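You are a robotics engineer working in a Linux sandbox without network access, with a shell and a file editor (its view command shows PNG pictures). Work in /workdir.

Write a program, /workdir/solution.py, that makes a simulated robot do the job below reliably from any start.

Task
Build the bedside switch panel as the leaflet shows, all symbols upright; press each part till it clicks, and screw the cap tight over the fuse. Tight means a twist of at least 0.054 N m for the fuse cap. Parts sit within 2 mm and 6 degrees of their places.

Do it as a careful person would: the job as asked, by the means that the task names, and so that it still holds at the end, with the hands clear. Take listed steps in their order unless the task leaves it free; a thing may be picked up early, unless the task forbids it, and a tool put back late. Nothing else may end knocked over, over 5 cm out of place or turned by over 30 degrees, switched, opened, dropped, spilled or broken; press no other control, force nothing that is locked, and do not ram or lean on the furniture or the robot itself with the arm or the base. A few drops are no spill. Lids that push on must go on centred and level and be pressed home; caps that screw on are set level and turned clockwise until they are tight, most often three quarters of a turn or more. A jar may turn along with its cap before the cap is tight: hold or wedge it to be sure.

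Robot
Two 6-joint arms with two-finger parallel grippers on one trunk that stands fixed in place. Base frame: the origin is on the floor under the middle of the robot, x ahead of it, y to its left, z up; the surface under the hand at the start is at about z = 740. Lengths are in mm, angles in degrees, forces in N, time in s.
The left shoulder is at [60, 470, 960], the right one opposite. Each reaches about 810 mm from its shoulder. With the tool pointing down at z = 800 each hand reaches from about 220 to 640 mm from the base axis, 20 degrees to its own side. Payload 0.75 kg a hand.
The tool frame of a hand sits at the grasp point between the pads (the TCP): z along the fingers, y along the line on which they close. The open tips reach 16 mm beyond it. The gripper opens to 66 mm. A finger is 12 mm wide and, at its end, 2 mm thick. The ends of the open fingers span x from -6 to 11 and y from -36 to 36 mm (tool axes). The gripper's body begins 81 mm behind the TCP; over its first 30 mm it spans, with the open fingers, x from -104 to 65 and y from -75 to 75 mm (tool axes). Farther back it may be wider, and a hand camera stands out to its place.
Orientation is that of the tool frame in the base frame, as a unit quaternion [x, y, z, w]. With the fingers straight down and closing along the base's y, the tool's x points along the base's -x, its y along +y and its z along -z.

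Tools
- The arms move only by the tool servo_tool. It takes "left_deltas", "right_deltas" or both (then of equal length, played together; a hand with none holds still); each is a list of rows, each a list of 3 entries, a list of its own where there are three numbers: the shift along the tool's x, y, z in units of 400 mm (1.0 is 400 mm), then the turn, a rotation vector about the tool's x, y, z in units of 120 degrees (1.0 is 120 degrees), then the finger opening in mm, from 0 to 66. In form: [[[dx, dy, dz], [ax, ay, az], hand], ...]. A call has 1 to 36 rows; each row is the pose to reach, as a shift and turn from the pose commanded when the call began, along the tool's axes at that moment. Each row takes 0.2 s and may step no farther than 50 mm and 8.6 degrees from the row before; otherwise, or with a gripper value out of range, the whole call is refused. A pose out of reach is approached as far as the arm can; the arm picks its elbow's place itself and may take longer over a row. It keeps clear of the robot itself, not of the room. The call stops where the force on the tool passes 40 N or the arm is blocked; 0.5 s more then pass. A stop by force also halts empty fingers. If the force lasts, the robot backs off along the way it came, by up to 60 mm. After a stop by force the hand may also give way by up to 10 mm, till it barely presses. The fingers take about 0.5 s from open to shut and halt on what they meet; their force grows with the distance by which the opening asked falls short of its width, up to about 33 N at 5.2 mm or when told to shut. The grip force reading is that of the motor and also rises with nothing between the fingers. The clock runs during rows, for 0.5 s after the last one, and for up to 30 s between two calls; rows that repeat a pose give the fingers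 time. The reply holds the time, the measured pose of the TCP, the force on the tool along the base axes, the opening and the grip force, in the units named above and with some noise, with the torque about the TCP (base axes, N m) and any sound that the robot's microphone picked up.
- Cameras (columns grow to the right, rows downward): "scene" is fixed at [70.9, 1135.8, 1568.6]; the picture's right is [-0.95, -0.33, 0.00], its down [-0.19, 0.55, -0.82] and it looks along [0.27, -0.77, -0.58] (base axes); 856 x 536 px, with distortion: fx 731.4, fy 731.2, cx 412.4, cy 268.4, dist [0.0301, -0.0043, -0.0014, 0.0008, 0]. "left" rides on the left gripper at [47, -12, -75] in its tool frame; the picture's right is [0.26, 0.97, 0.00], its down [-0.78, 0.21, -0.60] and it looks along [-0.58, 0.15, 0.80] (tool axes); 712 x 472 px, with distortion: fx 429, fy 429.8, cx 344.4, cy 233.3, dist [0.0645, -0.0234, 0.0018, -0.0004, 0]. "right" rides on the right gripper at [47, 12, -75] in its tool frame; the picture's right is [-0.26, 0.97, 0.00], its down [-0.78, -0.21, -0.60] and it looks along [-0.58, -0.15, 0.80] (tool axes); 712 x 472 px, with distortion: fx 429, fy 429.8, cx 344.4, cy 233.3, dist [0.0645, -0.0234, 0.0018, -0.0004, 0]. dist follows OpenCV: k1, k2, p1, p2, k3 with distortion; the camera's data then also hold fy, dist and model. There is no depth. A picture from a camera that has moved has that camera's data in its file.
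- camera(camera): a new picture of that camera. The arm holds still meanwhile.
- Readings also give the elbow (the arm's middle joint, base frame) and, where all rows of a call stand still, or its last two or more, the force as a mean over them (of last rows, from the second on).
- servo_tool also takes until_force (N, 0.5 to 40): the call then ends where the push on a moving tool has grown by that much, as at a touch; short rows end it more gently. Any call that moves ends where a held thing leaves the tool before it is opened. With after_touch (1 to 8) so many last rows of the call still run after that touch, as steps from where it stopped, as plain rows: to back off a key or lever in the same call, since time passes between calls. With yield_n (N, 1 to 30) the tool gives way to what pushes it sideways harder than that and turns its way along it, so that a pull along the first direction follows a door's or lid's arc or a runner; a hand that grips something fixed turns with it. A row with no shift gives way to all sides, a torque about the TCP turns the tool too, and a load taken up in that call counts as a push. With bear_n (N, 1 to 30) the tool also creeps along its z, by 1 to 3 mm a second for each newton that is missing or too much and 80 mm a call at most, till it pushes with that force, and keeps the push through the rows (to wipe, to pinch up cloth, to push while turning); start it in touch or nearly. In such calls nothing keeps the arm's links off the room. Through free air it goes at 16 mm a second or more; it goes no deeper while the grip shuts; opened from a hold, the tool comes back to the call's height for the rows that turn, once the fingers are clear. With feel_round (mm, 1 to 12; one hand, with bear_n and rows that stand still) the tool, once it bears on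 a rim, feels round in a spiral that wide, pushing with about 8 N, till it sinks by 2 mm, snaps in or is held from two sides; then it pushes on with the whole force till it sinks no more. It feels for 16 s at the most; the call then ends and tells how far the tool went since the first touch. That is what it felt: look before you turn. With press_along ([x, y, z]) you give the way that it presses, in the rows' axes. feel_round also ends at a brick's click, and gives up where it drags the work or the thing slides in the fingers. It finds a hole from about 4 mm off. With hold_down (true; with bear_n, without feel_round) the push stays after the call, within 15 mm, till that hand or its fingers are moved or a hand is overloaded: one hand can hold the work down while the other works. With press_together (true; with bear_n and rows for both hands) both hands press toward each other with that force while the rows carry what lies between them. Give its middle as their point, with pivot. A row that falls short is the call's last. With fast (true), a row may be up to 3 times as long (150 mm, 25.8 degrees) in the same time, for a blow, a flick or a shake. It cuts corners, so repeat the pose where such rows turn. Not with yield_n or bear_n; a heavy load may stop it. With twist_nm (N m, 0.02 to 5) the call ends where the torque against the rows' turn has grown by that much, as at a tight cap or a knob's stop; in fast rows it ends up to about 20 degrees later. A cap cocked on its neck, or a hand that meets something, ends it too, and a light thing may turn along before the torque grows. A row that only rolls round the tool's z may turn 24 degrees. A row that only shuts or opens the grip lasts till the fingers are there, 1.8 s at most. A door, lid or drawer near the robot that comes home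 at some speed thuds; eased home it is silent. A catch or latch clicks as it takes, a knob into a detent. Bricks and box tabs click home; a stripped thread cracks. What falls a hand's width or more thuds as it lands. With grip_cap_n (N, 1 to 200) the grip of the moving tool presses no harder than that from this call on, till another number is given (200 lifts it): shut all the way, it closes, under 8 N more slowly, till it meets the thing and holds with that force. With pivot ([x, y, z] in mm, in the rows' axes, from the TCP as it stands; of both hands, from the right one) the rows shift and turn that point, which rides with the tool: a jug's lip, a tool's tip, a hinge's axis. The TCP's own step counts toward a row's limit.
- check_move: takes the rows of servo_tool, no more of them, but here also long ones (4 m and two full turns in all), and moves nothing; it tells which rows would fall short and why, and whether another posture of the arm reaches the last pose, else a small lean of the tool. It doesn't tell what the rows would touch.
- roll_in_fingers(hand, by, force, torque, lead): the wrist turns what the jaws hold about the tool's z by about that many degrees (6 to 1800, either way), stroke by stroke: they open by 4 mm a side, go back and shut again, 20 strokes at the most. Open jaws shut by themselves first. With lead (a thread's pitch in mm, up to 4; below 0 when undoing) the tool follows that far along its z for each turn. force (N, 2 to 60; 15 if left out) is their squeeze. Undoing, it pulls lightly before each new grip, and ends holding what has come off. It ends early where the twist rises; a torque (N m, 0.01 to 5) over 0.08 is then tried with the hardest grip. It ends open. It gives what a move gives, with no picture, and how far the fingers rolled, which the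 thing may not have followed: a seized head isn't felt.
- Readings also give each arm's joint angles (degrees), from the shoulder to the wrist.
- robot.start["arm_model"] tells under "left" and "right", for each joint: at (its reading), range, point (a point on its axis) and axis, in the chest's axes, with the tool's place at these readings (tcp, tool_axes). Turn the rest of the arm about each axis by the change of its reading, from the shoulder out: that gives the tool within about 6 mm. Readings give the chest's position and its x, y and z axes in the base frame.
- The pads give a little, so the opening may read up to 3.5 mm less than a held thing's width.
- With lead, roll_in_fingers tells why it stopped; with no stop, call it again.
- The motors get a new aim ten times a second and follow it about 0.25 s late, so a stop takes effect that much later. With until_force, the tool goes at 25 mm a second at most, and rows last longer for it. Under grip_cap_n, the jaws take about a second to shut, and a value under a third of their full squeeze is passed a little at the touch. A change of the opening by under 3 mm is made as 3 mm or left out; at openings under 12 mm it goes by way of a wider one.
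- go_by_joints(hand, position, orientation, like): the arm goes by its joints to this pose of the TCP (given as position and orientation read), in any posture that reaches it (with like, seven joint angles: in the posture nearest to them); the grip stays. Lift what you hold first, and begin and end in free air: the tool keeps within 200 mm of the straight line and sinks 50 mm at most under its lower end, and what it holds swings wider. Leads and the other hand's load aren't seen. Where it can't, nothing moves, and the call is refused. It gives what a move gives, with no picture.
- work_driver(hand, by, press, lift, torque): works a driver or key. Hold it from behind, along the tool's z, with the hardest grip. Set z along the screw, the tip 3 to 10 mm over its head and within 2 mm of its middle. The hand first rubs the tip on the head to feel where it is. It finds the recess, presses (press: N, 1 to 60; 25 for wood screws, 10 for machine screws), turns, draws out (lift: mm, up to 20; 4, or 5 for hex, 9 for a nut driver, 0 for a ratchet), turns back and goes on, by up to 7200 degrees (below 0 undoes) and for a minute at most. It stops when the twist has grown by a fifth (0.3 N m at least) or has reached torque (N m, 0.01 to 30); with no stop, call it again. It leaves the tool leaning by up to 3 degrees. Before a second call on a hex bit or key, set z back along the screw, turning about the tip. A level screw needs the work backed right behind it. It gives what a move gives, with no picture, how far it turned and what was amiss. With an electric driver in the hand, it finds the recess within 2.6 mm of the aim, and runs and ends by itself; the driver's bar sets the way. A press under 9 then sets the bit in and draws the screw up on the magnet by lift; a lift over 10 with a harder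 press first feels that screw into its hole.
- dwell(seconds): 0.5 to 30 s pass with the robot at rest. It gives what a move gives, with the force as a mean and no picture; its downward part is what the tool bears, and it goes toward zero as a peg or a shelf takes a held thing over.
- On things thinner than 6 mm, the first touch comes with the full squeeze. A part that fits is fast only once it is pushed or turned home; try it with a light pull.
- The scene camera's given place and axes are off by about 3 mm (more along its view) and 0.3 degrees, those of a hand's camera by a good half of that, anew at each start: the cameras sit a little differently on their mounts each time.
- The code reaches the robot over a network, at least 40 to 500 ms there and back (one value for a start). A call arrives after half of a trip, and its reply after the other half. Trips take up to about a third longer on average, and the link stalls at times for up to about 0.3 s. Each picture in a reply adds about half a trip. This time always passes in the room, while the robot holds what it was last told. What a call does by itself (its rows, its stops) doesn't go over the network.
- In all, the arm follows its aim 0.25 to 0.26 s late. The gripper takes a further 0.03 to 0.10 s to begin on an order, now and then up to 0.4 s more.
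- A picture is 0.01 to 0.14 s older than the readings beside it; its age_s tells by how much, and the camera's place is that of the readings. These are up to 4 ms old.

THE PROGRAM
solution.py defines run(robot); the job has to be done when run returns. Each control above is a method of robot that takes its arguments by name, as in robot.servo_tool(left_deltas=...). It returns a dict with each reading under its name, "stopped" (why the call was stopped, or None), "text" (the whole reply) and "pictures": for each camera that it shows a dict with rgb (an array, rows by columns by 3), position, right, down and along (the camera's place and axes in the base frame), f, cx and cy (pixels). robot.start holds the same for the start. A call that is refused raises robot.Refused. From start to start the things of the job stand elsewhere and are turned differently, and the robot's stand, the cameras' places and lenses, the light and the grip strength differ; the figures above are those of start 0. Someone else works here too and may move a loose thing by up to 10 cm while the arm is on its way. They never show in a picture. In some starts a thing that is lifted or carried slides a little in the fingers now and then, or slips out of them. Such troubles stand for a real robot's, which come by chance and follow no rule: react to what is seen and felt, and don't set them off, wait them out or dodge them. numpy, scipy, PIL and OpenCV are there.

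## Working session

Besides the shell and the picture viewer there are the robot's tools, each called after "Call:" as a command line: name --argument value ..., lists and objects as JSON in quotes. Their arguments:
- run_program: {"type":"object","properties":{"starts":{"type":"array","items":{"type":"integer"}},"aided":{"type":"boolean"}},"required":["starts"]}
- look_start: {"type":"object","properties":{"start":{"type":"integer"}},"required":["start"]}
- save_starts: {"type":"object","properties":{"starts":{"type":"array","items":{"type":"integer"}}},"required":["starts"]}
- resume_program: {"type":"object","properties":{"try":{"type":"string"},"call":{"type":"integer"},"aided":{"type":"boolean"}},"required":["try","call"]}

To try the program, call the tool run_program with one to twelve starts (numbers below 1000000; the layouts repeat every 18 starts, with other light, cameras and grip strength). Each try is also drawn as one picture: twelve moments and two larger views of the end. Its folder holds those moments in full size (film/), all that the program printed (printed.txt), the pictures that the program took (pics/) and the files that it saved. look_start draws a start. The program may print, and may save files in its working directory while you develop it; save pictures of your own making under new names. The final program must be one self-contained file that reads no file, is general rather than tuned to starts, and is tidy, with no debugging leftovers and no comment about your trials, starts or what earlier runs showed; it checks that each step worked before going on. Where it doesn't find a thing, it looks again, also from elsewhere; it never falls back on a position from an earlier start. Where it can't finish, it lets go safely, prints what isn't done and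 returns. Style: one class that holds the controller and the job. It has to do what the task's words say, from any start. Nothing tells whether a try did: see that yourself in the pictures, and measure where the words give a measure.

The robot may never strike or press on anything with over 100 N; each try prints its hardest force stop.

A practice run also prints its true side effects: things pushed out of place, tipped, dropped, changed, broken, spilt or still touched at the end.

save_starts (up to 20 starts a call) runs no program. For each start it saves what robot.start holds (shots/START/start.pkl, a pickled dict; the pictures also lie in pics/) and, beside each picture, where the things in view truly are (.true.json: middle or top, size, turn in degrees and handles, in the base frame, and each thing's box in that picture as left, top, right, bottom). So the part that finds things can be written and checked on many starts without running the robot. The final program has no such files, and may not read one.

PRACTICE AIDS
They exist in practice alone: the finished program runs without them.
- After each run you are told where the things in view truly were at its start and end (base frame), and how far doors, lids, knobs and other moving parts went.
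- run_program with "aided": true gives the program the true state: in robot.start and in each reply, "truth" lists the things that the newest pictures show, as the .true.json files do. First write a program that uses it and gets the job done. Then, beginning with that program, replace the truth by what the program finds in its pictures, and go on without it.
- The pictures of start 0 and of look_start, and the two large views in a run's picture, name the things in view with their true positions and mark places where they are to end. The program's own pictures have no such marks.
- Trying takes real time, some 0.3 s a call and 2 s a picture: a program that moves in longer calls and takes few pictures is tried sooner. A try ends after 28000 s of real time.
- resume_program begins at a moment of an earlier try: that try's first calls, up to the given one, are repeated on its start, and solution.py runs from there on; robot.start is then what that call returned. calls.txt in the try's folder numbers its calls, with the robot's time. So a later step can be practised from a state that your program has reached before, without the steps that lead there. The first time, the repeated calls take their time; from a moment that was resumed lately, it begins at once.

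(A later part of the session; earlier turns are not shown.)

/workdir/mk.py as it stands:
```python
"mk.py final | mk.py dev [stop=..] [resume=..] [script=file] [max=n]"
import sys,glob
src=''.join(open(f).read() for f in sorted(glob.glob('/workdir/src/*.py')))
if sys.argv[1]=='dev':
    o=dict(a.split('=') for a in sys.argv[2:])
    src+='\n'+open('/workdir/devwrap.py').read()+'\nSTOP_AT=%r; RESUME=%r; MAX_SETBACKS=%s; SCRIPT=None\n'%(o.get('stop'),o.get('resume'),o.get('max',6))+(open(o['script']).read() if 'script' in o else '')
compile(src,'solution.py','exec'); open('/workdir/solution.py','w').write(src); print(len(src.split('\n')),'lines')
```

```bash
cd /workdir && cat src/a_geometry.py src/b_shapes.py
```

```text
"""Builds the bedside switch panel with two arms and their hand cameras."""
import re
from functools import cache
from itertools import combinations, product
from types import SimpleNamespace as Record

import cv2
import numpy as np
from numpy.linalg import inv, norm
from scipy import ndimage
from scipy.optimize import least_squares
from scipy.spatial import ConvexHull
from scipy.spatial.transform import Rotation

# ---------------------------------------------------------------- geometry (mm, degrees, N)

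TABLE = 740.0
X, Y, Z = np.eye(3)


def shift(x=0.0, y=0.0, z=0.0):
    """Translation as a 4 x 4 pose; arrays give a stack of poses."""
    offset = np.stack(np.broadcast_arrays(x, y, z), -1)
    pose = np.tile(np.eye(4), offset.shape[:-1] + (1, 1))
    pose[..., :3, 3] = offset
    return pose


def turn(axis, angle):
    """Rotation about 'x', 'y' or 'z' as a 4 x 4 pose; arrays give a stack of poses."""
    i, j = {'x': (1, 2), 'y': (2, 0), 'z': (0, 1)}[axis]
    angle = np.radians(angle)
    pose = np.tile(np.eye(4), np.shape(angle) + (1, 1))
    pose[..., i, i] = pose[..., j, j] = np.cos(angle)
    pose[..., j, i] = np.sin(angle)
    pose[..., i, j] = -np.sin(angle)
    return pose


def from_vector(vector):
    """Pose from a shift and a rotation vector."""
    pose = shift(*vector[:3])
    pose[:3, :3] = Rotation.from_rotvec(vector[3:], degrees=True).as_matrix()
    return pose


def to_vector(pose):
    spin = Rotation.from_matrix(pose[..., :3, :3]).as_rotvec(degrees=True)
    return np.concatenate([pose[..., :3, 3], spin], -1)


def apply(pose, points):
    return points @ np.swapaxes(pose[..., :3, :3], -1, -2) + pose[..., None, :3, 3]


def between(first, second, share):
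    """The pose that lies this share of the straight way from one pose to another."""
    return first @ from_vector(to_vector(inv(first) @ second) * share)


def apart(first, second):
    """Distance and angle between two poses."""
    step = to_vector(inv(first) @ second)
    return norm(step[..., :3], axis=-1), norm(step[..., 3:], axis=-1)


def line(first, second, step, swing=7.0):
    """Poses on the straight way from one pose to another, no more than a step and a swing apart."""
    distance, angle = apart(first, second)
    count = int(max(distance / step, angle / swing)) + 1
    return np.array([between(first, second, (k + 1) / count) for k in range(count)])


def heading(pose):
    return np.degrees(np.arctan2(pose[..., 1, 0], pose[..., 0, 0]))


def wrap(angle):
    return (angle + 180) % 360 - 180


def unit(vectors):
    return vectors / (norm(vectors, axis=-1, keepdims=True) + 1e-9)


# ---------------------------------------------------------------- the arms

SIDE = {'left': 1, 'right': -1}
UPPER_ARM, FOREARM, WRIST, TIP = (60.0, 0.0, 300.0), 300.0, 199.8, 16.0
JOINT_RANGE = np.array([[-110, -60, 22, -135, 12, -170], [110, 66, 172, 135, 121, 170]])
ERROR_SPREAD = np.array([1, 0.7, 0.7, 3, 3, 3, 0.1, 10, 6, 3, 2, 2, 2, 0.2, 0.2, 0.2])
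HAND_BALLS = np.array([(0, 0, 0, 58), (0, 38, -62, 65), (0, -38, -62, 65), (-85, 0, -115, 57), (38, 0, -95, 58)])
JOINT_GIVE = np.array([0.2, 0.23, 0.22, 0.4, 0.4, 0.4])  # degrees per N m


def shoulder(hand):
    return np.array([60.0, 470.0 * SIDE[hand], 960.0])


def link_poses(hand, q):
    """Poses of the six joints and of the tool for joint angles q."""
    s, q = -SIDE[hand], np.moveaxis(q, -1, 0)
    steps = [shift(*shoulder(hand)) @ turn('z', s * q[0]), turn('y', q[1]),
             shift(*UPPER_ARM) @ turn('y', q[2] - 90), shift(FOREARM) @ turn('x', s * q[3]),
             turn('y', q[4]), turn('x', s * q[5]), turn('y', 90) @ shift(z=WRIST)]
    for k in range(1, 7):
        steps[k] = steps[k - 1] @ steps[k]
    return steps


def forward(hand, q):
    return link_poses(hand, q)[-1]


def inverse(hand, pose):
    """Joint angles for a tool pose (elbow up, wrist bent down); NaN where it is too far."""
    s = -SIDE[hand]
    wrist = pose[..., :3, 3] - WRIST * pose[..., :3, 2] - shoulder(hand)
    span, upper, crank = norm(wrist, axis=-1), norm(UPPER_ARM), np.arctan2(UPPER_ARM[0], UPPER_ARM[2])
    with np.errstate(invalid='ignore'):
        lift = np.arccos((upper ** 2 + span ** 2 - FOREARM ** 2) / (2 * upper * span))
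        bend = np.arccos((upper ** 2 + FOREARM ** 2 - span ** 2) / (2 * upper * FOREARM))
    q1 = np.degrees(np.arctan2(wrist[..., 1], wrist[..., 0]))
    q2 = 90 - np.degrees(np.arcsin(wrist[..., 2] / span) + lift + crank)
    q3 = 180 - np.degrees(bend - crank)
    rest = turn('y', 90 - q2 - q3) @ turn('z', -q1) @ pose @ turn('y', -90)
    q4 = np.degrees(np.arctan2(rest[..., 1, 0], -rest[..., 2, 0]))
    q5 = np.degrees(np.arccos(np.clip(rest[..., 0, 0], -1, 1)))
    q6 = np.degrees(np.arctan2(rest[..., 0, 1], rest[..., 0, 2]))
    return np.stack([s * q1, q2, q3, s * q4, q5, s * q6], -1)


def body_gap(hand, poses):
    """How far the hand, taken as a few balls, stays off the robot's stand and the column of its own arm."""
    x, y, z = np.moveaxis(apply(poses, HAND_BALLS[:, :3]), -1, 0)
    stand = np.hypot((x - 157).clip(0), (z - 815).clip(0))
    column = np.hypot((np.hypot(x - 60, y - 470 * SIDE[hand]) - 78).clip(0), (z - 891).clip(0))
    return (np.minimum(stand, column) - HAND_BALLS[:, 3]).min(-1)


def levers(hand, q):
    """Joint torques (N m) for each newton on the fingertips, 6 x 3."""
    links = link_poses(hand, q)
    tip = links[6][:3, 3] + TIP * links[6][:3, 2]
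    s = -SIDE[hand]
    axes = [s * Z, Y, Y, s * X, Y, s * X]
    return np.array([np.cross(link[:3, :3] @ axis, tip - link[:3, 3]) for link, axis in zip(links, axes)]) / 1000


def weight_torques(q):
    """Rough torques (N m) of the arm's own weight at the shoulder and the elbow."""
    upper, fore = np.radians(q[..., 1]), np.radians(q[..., 1] + q[..., 2] - 90)
    hand = np.cos(fore) * np.cos(np.radians(q[..., 4])) \
        - np.sin(fore) * np.sin(np.radians(q[..., 4])) * np.cos(np.radians(q[..., 3]))
    elbow = 4.4 * np.cos(fore) + 0.75 * hand
    return elbow + 7.9 * np.sin(upper) + 1.6 * np.cos(upper), elbow


def joint_lag(q):
    """Middle and half width of the band in which an aim leaves a joint standing at q."""
    at_shoulder, at_elbow = weight_torques(q)
    return (np.array([0, -0.128 * at_shoulder, -0.07 * at_elbow, 0, -0.13, 0]),
            np.array([0.16, 0.3 + 0.055 * abs(at_shoulder), 0.36, 0.15, 0.21, 0.18]))


def true_tool(hand, errors, q):
    """Where the tool truly is at the read angles q. errors: joint zeros, elbow sag, shoulder shift."""
    q = q + errors[:6]
    q[..., 2] += errors[6] * (weight_torques(q)[1] - 4)
    return shift(*errors[7:10]) @ forward(hand, q)


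def read_angles(hand, errors, pose):
    """The joint readings at which the tool truly has this pose."""
    q = inverse(hand, shift(*-errors[7:10]) @ pose)
    q[..., 2] -= errors[6] * (weight_torques(q)[1] - 4)
    return q - errors[:6]


def tool_at(tip, bearing, lean=0.0):
    """Tool pose with its fingertips at a point and its camera toward a bearing; lean lowers the camera."""
    return shift(*np.moveaxis(np.asarray(tip, float), -1, 0)) @ turn('z', bearing) @ turn('x', 180) \
        @ turn('y', -np.asarray(lean)) @ shift(z=-TIP)

# ---------------------------------------------------------------- shapes: unions of convex solids


def outline(width, length, corner=0.0, at=(0, 0)):
    """Corners of a rectangle, cut off by this much."""
    return [(at[0] + sx * (width / 2 - dx), at[1] + sy * (length / 2 - dy))
            for sx in (-1, 1) for sy in (-1, 1) for dx, dy in {(corner, 0), (0, corner)}]


def circle(radius, at=(0, 0)):
    angle = np.arange(12) * np.pi / 6
    return np.add(at, 1.02 * radius * np.c_[np.cos(angle), np.sin(angle)])


def prism(points, *levels):
    return np.array([(x, y, z) for x, y in points for z in levels], float)


def box(x, y, z):
    return prism([(a, b) for a in x for b in y], *z)


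def walls(width, length, corner, inner_x, inner_y, z):
    """Four solids round a rectangular hole."""
    outer = outline(width, length, corner)
    ends = [[p for p in outer if p[0] * s > 0] + [(s * inner_x, -length / 2), (s * inner_x, length / 2)]
            for s in (-1, 1)]
    return [prism(end, *z) for end in ends] + \
           [box((-inner_x, inner_x), (s * inner_y, s * length / 2), z) for s in (-1, 1)]


def make_shape(*groups, step=2.5):
    """A shape from (colour, solid, ...) groups: its planes, its corners and points along its edges."""
    solids = [(colour, solid) for colour, *members in groups for solid in members]
    planes, edges = np.tile([0, 0, 1e-6, -1.0], (len(solids), 14, 1)), []
    for k, (_, corners) in enumerate(solids):
        hull = ConvexHull(corners)
        own = hull.equations[np.unique(hull.equations.round(3), axis=0, return_index=True)[1]]
        planes[k, :len(own)] = own
        for i, j in zip(*np.nonzero(hull.neighbors > np.arange(len(hull.simplices))[:, None])):
            first, second = hull.equations[[i, hull.neighbors[i, j]], :3]
            start, end = corners[np.delete(hull.simplices[i], j)]
            if first @ second < 0.999 and norm(end - start) > 1.2:
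                count = max(1, int(norm(end - start) / step))
                edges += [(start + (end - start) * (n + 0.5) / count, (end - start) / norm(end - start), first, second)
                          for n in range(count)]
    points, along, first, second = np.moveaxis(np.array(edges), 1, 0)
    filled = sum(depth_in(planes, points + 0.2 * (a * first + b * second)) > 0.001 for a, b in ((1, -1), (-1, 1), (1, 1)))
    keep = filled % 2 == 0  # an outer or an inner edge, not a mere joint between two solids
    corners = np.vstack([solid for _, solid in solids])
    return Record(solids=solids, planes=planes, corners=corners, middle=(corners.min(0) + corners.max(0)) / 2,
                  radius=norm(np.ptp(corners, axis=0)) / 2, points=points[keep], along=along[keep],
                  faces=np.stack([first, second], 1)[keep])


def depth_in(planes, points):
    """How deep the points lie in the solids; below zero about how far outside."""
    return -(points @ planes[:, :, :3].reshape(-1, 3).T + planes[:, :, 3].ravel()) \
        .reshape(len(points), len(planes), -1).max(2).min(1)


def cast(planes, origins, ways, shrink=0.0):
    """How far each ray runs till it enters each solid (inf if it does not)."""
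    height = np.einsum('spk,nk->nsp', planes[..., :3], origins) + planes[..., 3] + shrink
    rate = np.einsum('spk,nk->nsp', planes[..., :3], ways) + 1e-9
    enter = np.where(rate < 0, -height / rate, 0).max(2)
    leave = np.where(rate > 0, -height / rate, np.inf).min(2)
    return np.where(enter < leave, enter, np.inf)


PITCH, ROW, FACE = 22.5, 35.0, 30.8
BASE_SWING = 120.0  # about how far from its middle the table's friction holds the base


def module_shape(width, colour, *extra):
    body = np.vstack([prism(outline(width - 6.3, 36.2), 0), prism(outline(width - 2.5, 40), 2.5, 21)])
    return make_shape(('dark', body), (colour, prism(outline(width, 44.8), 21, FACE)), *extra)


def switch_shape(colour):
    rocker = np.vstack([prism(outline(19.7, 41.8), FACE), box((-9.85, 9.85), [-20.9], [FACE + 3.9]),
                        box((-9.85, 9.85), [20.9], [FACE + 0.7])])
    return module_shape(21.8, colour, (colour, rocker))


def frame_shape():
    z = (5, 10.6)
    bars = [box((s * (x - 1), s * (x + 1)), (s * 14.5, s * 55.5), z) for s in (-1, 1) for x in (-45, -22.5, 0, 22.5)]
    arrow = prism([(-12, -58.5), (12, -58.5), (0, -72)], 10.6, 10.9)
    lips = [box((-60, 60), (s * 65, s * 67), (0, 5)) for s in (-1, 1)]
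    return make_shape(('slate', *walls(198, 148, 3, 66.5, 55.5, z), box((-66.5, 66.5), (-14.5, 14.5), z), *bars, *lips),
                      ('yellow', arrow), step=5)


def cover_shape():
    return make_shape(('gold', *walls(206, 156, 4, 68.5, 58.25, (4, 9.6)), box((-68.5, 68.5), (-11.75, 11.75), (4, 9.6)),
                       *walls(206, 156, 4, 99, 75, (0, 4))), step=4)


def base_shape():
    gland = apply(shift(0, -74, 31) @ turn('x', 90), prism(circle(11), 0, 13))
    return make_shape(('brown', prism(outline(216, 172, 2), 0, 15.5)), ('black', gland),
                      ('cream', *walls(198, 148, 3, 95, 70, (15.5, 52)), box((-95, 95), (-70, 70), (15.5, 19))), step=6)


SHAPES = {
    'base': base_shape(), 'frame': frame_shape(), 'cover': cover_shape(),
    'block': make_shape(('wood', prism(outline(64, 112), 0, 10)), step=5),
    'light': switch_shape('white'), 'lamp': switch_shape('grey'), 'cooling': switch_shape('blue'),
    'privacy': switch_shape('red'), 'housekeeping': switch_shape('green'),
    'charger': module_shape(21.8, 'sooty'), 'socket': module_shape(44.5, 'white'),
    'holder': module_shape(21.8, 'yellow', ('yellow', prism(circle(5.5), FACE, 36))),
    'regulator': module_shape(44.5, 'white', ('white', prism(circle(3), FACE, 42))),
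    'knob': make_shape(('steel', prism(circle(11.5), 0, 15)), step=1.5),
    'cap': make_shape(('black', prism(circle(8.6), 0, 19)), step=1.5),
    'fuse': make_shape(('steel', prism(circle(2.5), 0, 25)), step=1.2),
}

NARROW = ('light', 'lamp', 'cooling', 'privacy', 'housekeeping', 'charger', 'holder')
WIDE, ROUND, PLATES = ('socket', 'regulator'), ('knob', 'cap', 'fuse'), ('frame', 'cover')
MODULES, FLOORS = NARROW + WIDE, PLATES + ('block',)
SMALL, LOOK_ALIKES = MODULES + ('knob', 'cap'), (WIDE, ('light', 'lamp', 'charger'))


def new_thing(kind, seat=None, pose=None):
    """pose: where it is believed to be; checked: seen from near by; known: its face has been read."""
    return Record(kind=kind, shape=SHAPES[kind], seat=seat, pose=pose, checked=False, known=False, fallen=False,
                  fitted=False)


def centre(thing):
    return apply(thing.pose, thing.shape.middle)[0]


def resting(shape, tilt):
    """The pose in which a shape, tilted so, lies on a level top, centred over the origin."""
    return shift(*-apply(tilt, shape.middle)[0, :2], -apply(tilt, shape.corners)[:, 2].min()) @ tilt


def symmetries(thing):
    """The turns that leave a small part's outline as it is."""
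    if thing.kind in ROUND:
        return shift(*thing.shape.middle) @ turn('y', np.array([0, 180])) @ shift(*-thing.shape.middle)
    return turn('z', np.arange(0, 360, 90 if thing.kind in WIDE else 180))


def rests(thing, odd=False):
    """The ways in which a thing may be lying; odd adds those after a fall."""
    tilts = [np.eye(4)]
    if thing.kind in NARROW + ('knob', 'cap') or odd and thing.kind in WIDE + ROUND:
        tilts.append(turn('y', -90 if thing.kind in ROUND else -86))
    if odd and thing.kind in MODULES:
        tilts += [turn('x', 86), turn('x', 180)]
    if thing.kind == 'knob':
        tilts.append(turn('y', -35))
    return [resting(thing.shape, tilt) for tilt in tilts]


def top_view(shape, pose, xs, ys):
    """Height and solid number of a shape's top over a grid; the height is -inf beside it."""
    origins = np.stack(np.meshgrid(xs, ys, [2000.0], indexing='ij'), -1).reshape(-1, 3)
    hits = cast(shape.planes, apply(inv(pose), origins), np.tile(-pose[2, :3], (len(origins), 1)))
    return (2000 - hits.min(1)).reshape(len(xs), -1), hits.argmin(1).reshape(len(xs), -1)


def overlap(first, second):
    """Whether two things would share their room."""
    return any(depth_in(b.shape.planes, apply(inv(b.pose) @ a.pose, (a.shape.middle + a.shape.corners) / 2)).max() > 0
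               for a, b in ((first, second), (second, first)))


def inside(point, thing, margin):
    """Whether a point lies over the outline of a level thing."""
    return (abs(apply(inv(thing.pose), point)[0, :2]) < thing.shape.corners[:, :2].max(0) + margin).all()


# Bars by which the plates can be held: their turn, distance from the middle, width, places along them, greatest lean.
WINDOWS = (-33.75, -11.25, 11.25, 33.75)
BARS = {'frame': [(0, 0, 29, WINDOWS, 24), (0, 64.75, 18.5, WINDOWS, 24), (90, 82.75, 32.5, (-30, 30), 36)],
        'cover': [(0, 0, 23.5, WINDOWS, 36), (0, 68.1, 19.75, WINDOWS, 36), (90, 85.75, 34.5, (-26, 26), 36)]}


def grips(kind):
    """Ways to hold a part: the tool's pose on it, the width between the fingers, and whether it can be fitted so."""
    ways = []
    if kind == 'base':
        for side, along, bearing, lean in product(range(4), range(-78, 79, 13), (0, 180), (0, -18, 18, 33)):
            if abs(along) < (80, 55)[side % 2] and (side or abs(along) > 25):
                tip = [along, (-72, -97)[side % 2], 38]
                ways.append((turn('z', 90 * side) @ tool_at(tip, bearing, lean), 4, False))
    elif kind in PLATES:
        for spin, across, width, alongs, steepest in BARS[kind]:
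            for side, along, bearing, lean in product((1, -1)[:1 + (across > 0)], alongs, (0, 180), range(-36, 37, 12)):
                tip = [along, side * across, (4.5 if kind == 'frame' else 5.8) + max(0, abs(lean) - 12) / 12]
                if abs(lean) <= steepest:
                    ways.append((turn('z', spin) @ tool_at(tip, bearing, lean), width, abs(lean) < 30))
    elif kind in MODULES:
        for spin, tilt, bearing in product((0, 90), (0, 10, 20, 30, 41, 46, 65, 86, 110, 135, 180), (0, 180)):
            for sign in (1, -1)[:1 + (0 < tilt < 180)]:
                height, beyond = (26 + tilt / 12, 2) if tilt <= 30 else (26, 3 if tilt % 90 < 60 else 5)
                pose = shift(z=height) @ turn('z', spin) @ turn('y', sign * tilt) @ tool_at(-beyond * Z, bearing)
                ways.append((pose, 21.8 if spin and kind in NARROW else 44.8, not spin and tilt <= 30))
    else:
        width, _, length = np.ptp(SHAPES[kind].corners, axis=0) / [1.02, 1, 1]
        height, steepest = {'knob': (8.5, 25), 'cap': (11, 0), 'fuse': (21, 45)}[kind]
        for spin, tilt, beyond in product(range(0, 360, 30), (0, 12, 25, 45, 68, 90, 135, 180), (4, 1.5)):
            for sign in (1, -1)[:1 + (0 < tilt < 180)]:
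                pose = shift(z=height) @ turn('z', spin) @ turn('y', sign * tilt) @ tool_at(-beyond * Z, 0)
                ways.append((pose, width, tilt <= steepest and beyond > 2))
        for bearing in (90, 270):
            ways.append((shift(z=length / 2) @ turn('y', 90) @ tool_at(-Z, bearing), length, False))
    poses, widths, fits = map(np.array, zip(*ways))
    return Record(poses=poses, widths=widths, fits=fits)


# ---------------------------------------------------------------- the leaflet


def slot(column, row, above=0.0):
    return shift((column - 2.5) * PITCH, row * ROW, 36.6 + above)


LEAFLET = [('frame', shift(z=47)), ('light', slot(0, 1)), ('light', slot(1, 1)), ('lamp', slot(2, 1)),
           ('cooling', slot(3, 1)), ('regulator', slot(4.5, 1)), ('socket', slot(0.5, -1)), ('charger', slot(2, -1)),
           ('privacy', slot(3, -1)), ('housekeeping', slot(4, -1)), ('holder', slot(5, -1)), ('cover', shift(z=53.6)),
           ('fuse', slot(5, -1, 22)), ('cap', slot(5, -1, 31.7)), ('knob', slot(4.5, 1, 32))]

# Heights over its seat: at which a part is looked at, at which it is lined up, and to which it must then sink.
STAGES = {'frame': (22, [9], [1]), 'module': (44, [37, 24], [17, 10]), 'cover': (28, [19, 14], [11]),
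          'fuse': (28, [17], [10, 3]), 'cap': (26, [18, 8], [4]), 'knob': (24, [14], [6, 2])}
# Where it is aimed, try by try: toward the shoulder, since a touch drives the hand outward, and across that.
AIMS = [(1, 0), (1, 0), (2, 0), (0, 0), (1, 1), (1, -1), (2.5, 1), (2.5, -1)]

# What tells a part and which way is up: how its marks stand out in tone, their radius, and their places.
DARKER, LIGHTER, YELLOWER = -Z, Z, -Y
MARKS = {'light': (YELLOWER, 3, [(0, 7.8, 32.4)]), 'lamp': (DARKER, 3, [(0, 10, 32.4)]),
         'cooling': (LIGHTER, 3, [(0, 7.3, 32.4)]), 'privacy': (LIGHTER, 5.5, [(0, 7.5, 32.4)]),
         'housekeeping': (LIGHTER, 5, [(0, 7.5, 32.4)]), 'charger': (LIGHTER, 3, [(0, 11.5, FACE)]),
         'holder': (DARKER, 2.5, [(0, -15.5, FACE)]),
         'socket': (DARKER, 2.2, [(0, 12.5, FACE), (-9.6, -9, FACE), (9.6, -9, FACE)]),
         'regulator': (DARKER, 1.5, [(0, 17.9, FACE), (13.7, 11.5, FACE), (17.6, -3.1, FACE)]),
         'knob': (DARKER, 2.5, [(0, 0, 0)]), 'cap': (DARKER, 3.5, [(0, 0, 0)])}
```

```bash
cd /workdir && python3 mk.py dev max=10 && cat src/c_optics.py src/d_0init.py src/d_motion.py src/e_look.py
```

```text
1803 lines
# ---------------------------------------------------------------- pictures

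FINGER = [np.array([(-7, 0.8, 16), (8, 0.8, 16), (-7, 3, 16), (8, 3, 16), (-21, 4, -55), (21, 5, -42), (-21, 20, -55),
                    (21, 26, -42)]),
          np.array([(18.5 + x, y, z - 53.5) for x, z in circle(10.7) for y in (6, 36)])]
# Against the mat: log of red over green, of blue over green, range of log brightness, share that glare may wash out.
TONES = {'mat': (0, 0, -0.7, 0.4, 0), 'dark': (0.16, 0.14, -0.7, 0, 0), 'sooty': (0.16, 0.14, -1.5, 0, 0),
         'black': (0.17, 0.12, -1.8, -0.4, 0), 'slate': (0.13, 0.16, -0.1, 0.4, 0), 'grey': (0.16, 0.14, 0.15, 0.55, 0),
         'steel': (0.17, 0.08, 0, 0.7, 0), 'white': (0.21, 0.05, 0.45, 1.5, 0.7), 'cream': (0.22, 0.02, 0, 1.5, 0.7),
         'gold': (0.48, -0.54, -0.6, 0.2, 0.2),
         'wood': (0.45, -0.29, -0.2, 0.5, 0.2), 'brown': (0.64, -0.27, -1, 0, 0.2), 'red': (1.5, 0, -0.6, 0.4, 0.7),
         'yellow': (0.37, -1.45, 0, 0.8, 0.7), 'green': (-0.78, -0.47, -0.5, 0.2, 0.6), 'blue': (-0.55, 0.62, -0.3, 0.5, 0.6)}
# How far a fit may shift and turn a shape, along and about x, y and z.
FLAT, NEAR, HELD, FREE = np.array([[20, 20, 0.01, 0.01, 0.01, 20], [4, 4, 2, 0.3, 0.3, 2], [2, 2, 2, 5, 5, 5], [20] * 6])


def project(picture, camera, points):
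    image = apply(inv(camera), points) @ picture.lens.T
    return image[..., :2] / np.maximum(image[..., 2:], 1)


def sample(image, pixels):
    pixels = np.float32(np.clip(pixels, -99, 9999))
    return np.float32(cv2.remap(image, pixels[..., 0], pixels[..., 1], cv2.INTER_LINEAR))


def shows(picture, pixels):
    return sample(picture.mask, pixels[None])[0] > 0.9


def blur(image, sigma):
    return cv2.GaussianBlur(image, (0, 0), sigma)


def given_camera(shot):
    pose = shift(*shot['position'])
    pose[:3, :3] = Rotation.from_matrix(np.transpose([shot['right'], shot['down'], shot['along']])).as_matrix()
    return pose


def tones(rgb):
    """Hue and brightness of each pixel against those of the green mat near it."""
    red, green, blue = np.moveaxis(np.log(blur(rgb, 0.8) + 6), -1, 0)
    tone = np.dstack([red - green, blue - green, (red + green + blue) / 3])
    few = tone[4::8, 4::8]
    greenish = (abs(few[..., 0] + few[..., 1] + 0.32) < 0.13) & (abs(few[..., 0] - few[..., 1] + 0.07) < 0.25)
    usual = np.median(np.vstack([few[greenish & (few[..., 2] > 3.7)], [(-0.19, -0.12, 4.65)] * 20]), 0)
    weight = np.float32(likeness(few - usual, 'mat'))[..., None]
    near = (blur((few - usual) * weight, 10) / (blur(weight, 10)[..., None] + 0.05))
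    return np.float32(tone - usual - cv2.resize(near, tone.shape[1::-1]))


def likeness(tone, colour, shade=0.0):
    """From 0 to 1: how well tones suit a colour; shade allows for darker faces."""
    red, blue, low, high, wash = TONES[colour]
    gap, fade = tone[..., :2] - np.float32([red, blue]), np.float32([0.17 - red, 0.1 - blue])
    if wash:
        gap = (gap - np.clip(gap @ fade / (fade @ fade), 0, wash)[..., None] * fade) / (1 + wash)
    excess = tone[..., 2] - np.clip(tone[..., 2], low - shade, high)
    return np.exp(-200 * (gap[..., 0] ** 2 + gap[..., 1] ** 2) - 35 * excess ** 2)


def square(point, reach):
    return point[0] - reach, point[0] + reach, point[1] - reach, point[1] + reach


# ---------------------------------------------------------------- the work area

AREA = (255, 690, -620, 600)
MAP_X, MAP_Y = np.arange(100, 900, 2.5), np.arange(-800, 800, 2.5)
SURVEY = [(340, 0), (570, 10), (590, 180), (340, 130), (340, 260), (590, 350), (340, 390), (340, 520), (580, 510)]
PANEL_VIEWS = [(270, -70, -10), (200, -20, 10), (200, 25, -25), (240, 70, -10)]  # distance, turn, lean
FINGER_POINTS = np.array([(x, y, z) for z, xs, ys in ((16, (-6, 0.5, 7), (0, 3)), (6, (-8, 1, 11), (0, 6)),
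                                                      (-6, (-11, 2, 15), (0, 9)), (-22, (-14, 2, 19), (0, 14)))
                          for x in xs for y in ys], float)
BODY_POINTS = np.array([(x, y, -81) for x in (-104, -70, -36, 0, 33, 65) for y in (-75, -38, 0, 38, 75)]
                       + [(x, y, -45) for x in (-20, 35) for y in (-56, -30, 30, 56)], float)


def cells(points):
    """Indices of points in a map of the work area."""
    return tuple(np.clip(np.round((points[..., k] - axis[0]) / 2.5).astype(int), 0, len(axis) - 1)
                 for k, axis in enumerate((MAP_X, MAP_Y)))


def stamp(things):
    """Map of the heights of these things."""
    heights = np.zeros((len(MAP_X), len(MAP_Y)), np.float32)
    solids = [apply(thing.pose, solid) for thing in things for _, solid in thing.shape.solids]
    for corners in sorted(solids, key=lambda corners: corners[:, 2].max()):
        cv2.fillConvexPoly(heights, cv2.convexHull(np.int32(cells(corners)[::-1]).T.copy()), corners[:, 2].max() - TABLE)
    return heights


def spread(heights, reach):
    size = 2 * round(reach / 2.5) + 1
    return cv2.dilate(heights, cv2.getStructuringElement(cv2.MORPH_ELLIPSE, (size, size)))


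def lowest(poses, points, heights):
    """How far the lowest of some points that ride on each pose stays above a map."""
    places = apply(poses, points)
    return (places[..., 2] - TABLE - heights[cells(places)]).min(-1)


def finger_points(opening):
    points = FINGER_POINTS + opening / 2 * Y
    return np.vstack([points, points * [1, -1, 1]])


def foot_points(shape):
    """Points all over the box round a shape."""
    return np.array(list(product(*(np.linspace(low, high, int((high - low) / 20) + 2)
                                   for low, high in zip(shape.corners.min(0), shape.corners.max(0))))))


class Setback(Exception):
    """A step that didn't work out."""


class PanelBuilder:
    """Controller and job."""

    def __init__(self, robot):
        self.robot, self.clicked, self.random = robot, False, np.random.default_rng(0)
        self.arms = {hand: Record(errors=np.zeros(16), opening=66.0, held=None, parked=False) for hand in SIDE}
        self.note(robot.start)
        for hand, arm in self.arms.items():
            arm.mount = inv(arm.read) @ given_camera(robot.start['pictures'][hand])
            self.lose_aim(hand)
        self.panel, self.block = new_thing('base'), new_thing('block')
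        self.parts = [new_thing(kind, seat) for kind, seat in LEAFLET]
        self.things = [self.panel, self.block, *self.parts]
        self.clutter = stamp([]) + 80  # how high unknown things may stand
        self.mat = stamp([]) > 0  # where things may be put down
        self.lane = stamp([]) > 0  # what has to stay free for the base to pass
        self.sightings = []  # of big parts, on which the arms are calibrated
        self.moored = False  # whether the base has come to where it is worked on
        self.setbacks = 0  # in the present step; the more there were, the more its plans vary
        self.blocked = None  # a part for which no grip was free
        self.seen = None  # the panel's pose as the working arm last saw it, that arm's errors included
        self.berth = None  # where the panel is to go, till it is there

    def part(self, kind):
        return next(thing for thing in self.things if thing.kind == kind)

    # ------------------------------------------------------------ moving

    def note(self, reply):
        """Takes in the readings of a reply."""
        self.reply = reply
        self.clicked |= bool(re.search(r'heard: .*(snap|click)', reply['text']))
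        for hand, arm in self.arms.items():
            pose = shift(*reply[hand + '_position'])
            pose[:3, :3] = Rotation.from_quat(reply[hand + '_orientation']).as_matrix()
            arm.read, arm.q = pose, inverse(hand, pose)
            arm.width, arm.force = reply[hand + '_gripper_width'], np.array(reply[hand + '_contact_force'])
            arm.twist = -pose[:3, 2] @ reply[hand + '_wrist_torque']
            if arm.held:
                arm.held.pose = self.tool(hand) @ inv(arm.grip)

    @staticmethod
    def other(hand):
        return 'left' if hand == 'right' else 'right'

    def tool(self, hand):
        arm = self.arms[hand]
        return true_tool(hand, arm.errors, arm.q)

    def angles(self, hand, pose):
        return read_angles(hand, self.arms[hand].errors, pose)

    def send(self, hand, aims, opening=None, **options):
        """Plays aims (poses as the robot reads them) in rows that it accepts. False if it was stopped."""
        arm = self.arms[hand]
        arm.opening = arm.opening if opening is None else float(opening)
        poses = []
        for last, aim in zip([arm.aim] + aims, aims):
            poses += list(line(last, aim, 48, 8.3))
        while poses:
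            now, poses = poses[:36], poses[36:]
            steps = to_vector(inv(arm.aim) @ np.array(now))
            rows = [[(step[:3] / 400).tolist(), (step[3:] / 120).tolist(), arm.opening] for step in steps]
            self.note(self.robot.servo_tool(**{hand + '_deltas': rows}, **options))
            arm.aim = now[-1]
            halted = self.reply['stopped'] or 'out of reach' in self.reply['text']
            if halted:
                self.lose_aim(hand)
            if arm.held and arm.width < 0.6 * arm.hold - 0.5:
                arm.held.fallen, arm.held.checked, arm.held = True, False, None
                raise Setback('it slipped out of the fingers')
            if halted:
                return False
        return True

    def lose_aim(self, hand):
        """After a stop the robot's aim is about where the arm stands; the next moves will tell better."""
        arm = self.arms[hand]
        arm.aim, arm.doubt = arm.read, 1.0

    def follow(self, hand, path, opening=None, push=None, **options):
        """Moves through joint angles, leading each joint by its lag and by what it takes to push with some force."""
        arm = self.arms[hand]
        aims, before, q, way = [], arm.q, arm.q, 0
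        for goal, force in zip(path, np.broadcast_to(0 if push is None else push, (len(path), 3))):
            sag, band = joint_lag(goal)
            way = np.clip(way + (goal - q) / 0.12, -1, 1)
            aims.append(forward(hand, goal + sag + band * way + JOINT_GIVE * (levers(hand, goal) @ force)))
            q = goal
        if not self.send(hand, aims, opening, **options):
            return False
        if push is not None:
            arm.doubt = 1.0
        elif abs(arm.force[2]) < 12:
            aim = inverse(hand, arm.aim)
            gap = arm.q - (np.clip(before, aim - sag - band, aim - sag + band) if len(path) == 1 else q)
            arm.aim = forward(hand, aim + (arm.doubt if abs(gap).max() < 1 else 0.9) * gap)
            arm.doubt = max(0.3, arm.doubt * 0.65)
        return True

    def wiggle(self, hand, pose, down, across):
        """Pushes down at a pose while a sideways force goes round twice and dies away."""
        angles, sizes = np.arange(16) * np.pi / 4, across * np.interp(range(16), (0, 2, 10, 15), (0, 1, 1, 0))
        forces = np.c_[sizes * np.cos(angles), sizes * np.sin(angles), np.full(16, -down)]
        return self.follow(hand, [self.angles(hand, pose)] * 16, push=forces)

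    def slide(self, hand, pose, opening=None, step=25, **options):
        """Moves the tool straight to a true pose."""
        path = self.angles(hand, line(self.tool(hand), pose, step))
        if np.isnan(path).any():
            raise Setback('that is out of reach')
        return self.follow(hand, path, opening, **options)

    def travel(self, hand, pose, opening=None, parking=False):
        """Takes the tool to a true pose, over all that stands between, and no higher than need be."""
        arm, start = self.arms[hand], self.tool(hand)
        if not parking and not self.arms[self.other(hand)].parked:
            self.park(self.other(hand))
        arm.parked, heights, opening = parking, self.terrain(arm.held).wide, None if arm.held else opening
        points = [BODY_POINTS, finger_points(arm.width), finger_points(arm.opening if opening is None else opening)]
        points = np.vstack(points + ([apply(inv(arm.grip), foot_points(arm.held.shape))] if arm.held else []))
        mid = between(start, pose, 0.5)[:3, 3]
        inward = tool_at(shoulder(hand) + 400 * unit((mid - shoulder(hand)) * [1, 1, 0]) - 60 * Z, 180)
        for via, level in product(([], [inward]), TABLE + np.arange(0, 200, 15)):
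            stops = [shift(z=max(0, level - end[2, 3])) @ end for end in [start, *via, pose]]
            way = np.vstack([self.sweep(hand, *pair) for pair in zip(stops, stops[1:])])
            if (self.room(hand, way) > -4).all() and lowest(way, points, heights).min() > 4:
                break
        else:
            raise Setback('there is no free way')
        path = [line(start, stops[0], 20), way, line(stops[-1], pose, 15)]
        path = [leg for leg, last in zip(path, (start, None, stops[-1])) if last is None or apart(last, leg[-1])[0] > 1]
        if not self.follow(hand, self.angles(hand, np.vstack(path)), opening):
            raise Setback('the arm was stopped on its way')

    def sweep(self, hand, start, goal):
        """Poses from one to another with all joints turning evenly and the height changing evenly."""
        ends, errors = self.angles(hand, np.array([start, goal])), self.arms[hand].errors
        if np.isnan(ends).any():
            return goal[None] * np.nan
        way = forward(hand, np.linspace(*ends, 21))
        distance, angle = apart(way[:-1], way[1:])
        count = int(20 * max(distance.max() / 36, angle.max() / 7.6)) + 2
        way = true_tool(hand, errors, np.linspace(*ends, count))
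        way[:, 2, 3] = np.linspace(start[2, 3], goal[2, 3], count)
        return way[1:]

    def park(self, hand):
        """Takes a hand out of the way of the other."""
        self.travel(hand, tool_at([330, SIDE[hand] * 520, 980], 180), 66, parking=True)

    def settle(self, hand, pose, within=1.0, tries=4, **options):
        """Slides to a pose and corrects till the fingertips are that near it."""
        for _ in range(tries):
            if not self.slide(hand, pose, **options):
                return False
            miss = (self.tool(hand) - pose) @ [0, 0, TIP, 1]
            if norm(miss[:3] * [1, 1, 0.7]) < within:
                break
        return True

    def fingers(self, hand, opening, **options):
        """Sets the fingers and waits for them."""
        self.send(hand, [self.arms[hand].aim] * 3, opening, **options)
        return self.arms[hand].width

    # ------------------------------------------------------------ pictures

    def camera(self, picture):
        """True pose of the camera that took a picture."""
        if picture.hand not in self.arms:
            return picture.given
        arm = self.arms[picture.hand]
        return true_tool(picture.hand, arm.errors, picture.q) @ arm.mount @ from_vector(arm.errors[10:])

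    def snap(self, hand):
        return self.develop(hand, self.robot.camera(camera=hand)['pictures'][hand])

    def develop(self, hand, shot):
        """A picture freed of distortion, with a mask of what the fingers leave to be seen."""
        lens = np.array([[shot['f'], 0, shot['cx']], [0, shot['fy'], shot['cy']], [0, 0, 1]])
        rgb = cv2.undistort(np.float32(shot['rgb']) + 1, lens, np.array(shot['dist']))
        tone = np.float16(tones(rgb))
        picture = Record(hand=hand, lens=lens, rgb=np.uint8(blur(rgb, 0.6) * 0.996), tone=tone, given=given_camera(shot))
        packed = cache(lambda colour: cv2.dilate(np.uint8(255 * likeness(np.float32(tone), colour)), np.ones((3, 3))))
        picture.likes = lambda colour: packed(colour) / np.float32(255)
        picture.mask = cv2.erode(np.float32(rgb[..., 0] > 0.99), np.ones((9, 9)), borderValue=0)
        if hand in self.arms:
            arm = self.arms[hand]
            picture.q = inverse(hand, picture.given @ inv(arm.mount))
            for solid, side in product(FINGER, (-1, 1)):
                corners = project(picture, arm.mount @ from_vector(arm.errors[10:]),
                                  (solid + arm.width / 2 * Y) * [1, side, 1])
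                cv2.fillConvexPoly(picture.mask, cv2.convexHull(np.int32(corners)), 0)
            if not arm.held:
                picture.mask = cv2.erode(picture.mask, np.ones((21, 21)))
        return picture

    def look(self, hand, point, distance, bearing=None, lean=-10):
        """A picture of a point from about this distance, bearing and lean; None if the arm can't take one."""
        arm = self.arms[hand]
        bearings, leans = (grid.ravel() for grid in np.meshgrid(np.arange(0, 360, 15), np.arange(-30, 31, 10)))
        sight = apply(arm.mount, np.array([0, -0.25, 0.97]) * distance)[0]
        poses = tool_at(point, bearings, leans) @ shift(*(TIP * Z - sight))
        cost = self.effort(hand, poses, 66, self.terrain(), 20) + abs(leans - lean) / 30
        cost += abs(self.angles(hand, poses) - arm.q).sum(-1) / 300 if bearing is None \
            else abs(wrap(bearings - bearing)) / 40
        if not np.isfinite(cost).any():
            return None
        self.travel(hand, poses[np.nanargmin(cost)], 66)
        picture = self.snap(hand)
        if arm.held:
            picture.mask *= 1 - self.covered(picture, [arm.held])
        return picture

    def survey(self, hand, skew=0):
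        """Pictures of a hand's half of the table."""
        side = SIDE[hand]
        pictures = [self.look(hand, [x, side * y, TABLE], 340, 180 + side * (skew - (470 - y) / 12)) for x, y in SURVEY]
        return [picture for picture in pictures if picture]

    def views(self, hand, point, distance, turns):
        """Pictures of a point from several sides, given as turns from the way that the arm comes, and leans."""
        way = shoulder(hand) - point
        pictures = [self.look(hand, point, distance, np.degrees(np.arctan2(way[1], way[0])) + angle, lean)
                    for angle, lean in turns]
        return [picture for picture in pictures if picture]
```

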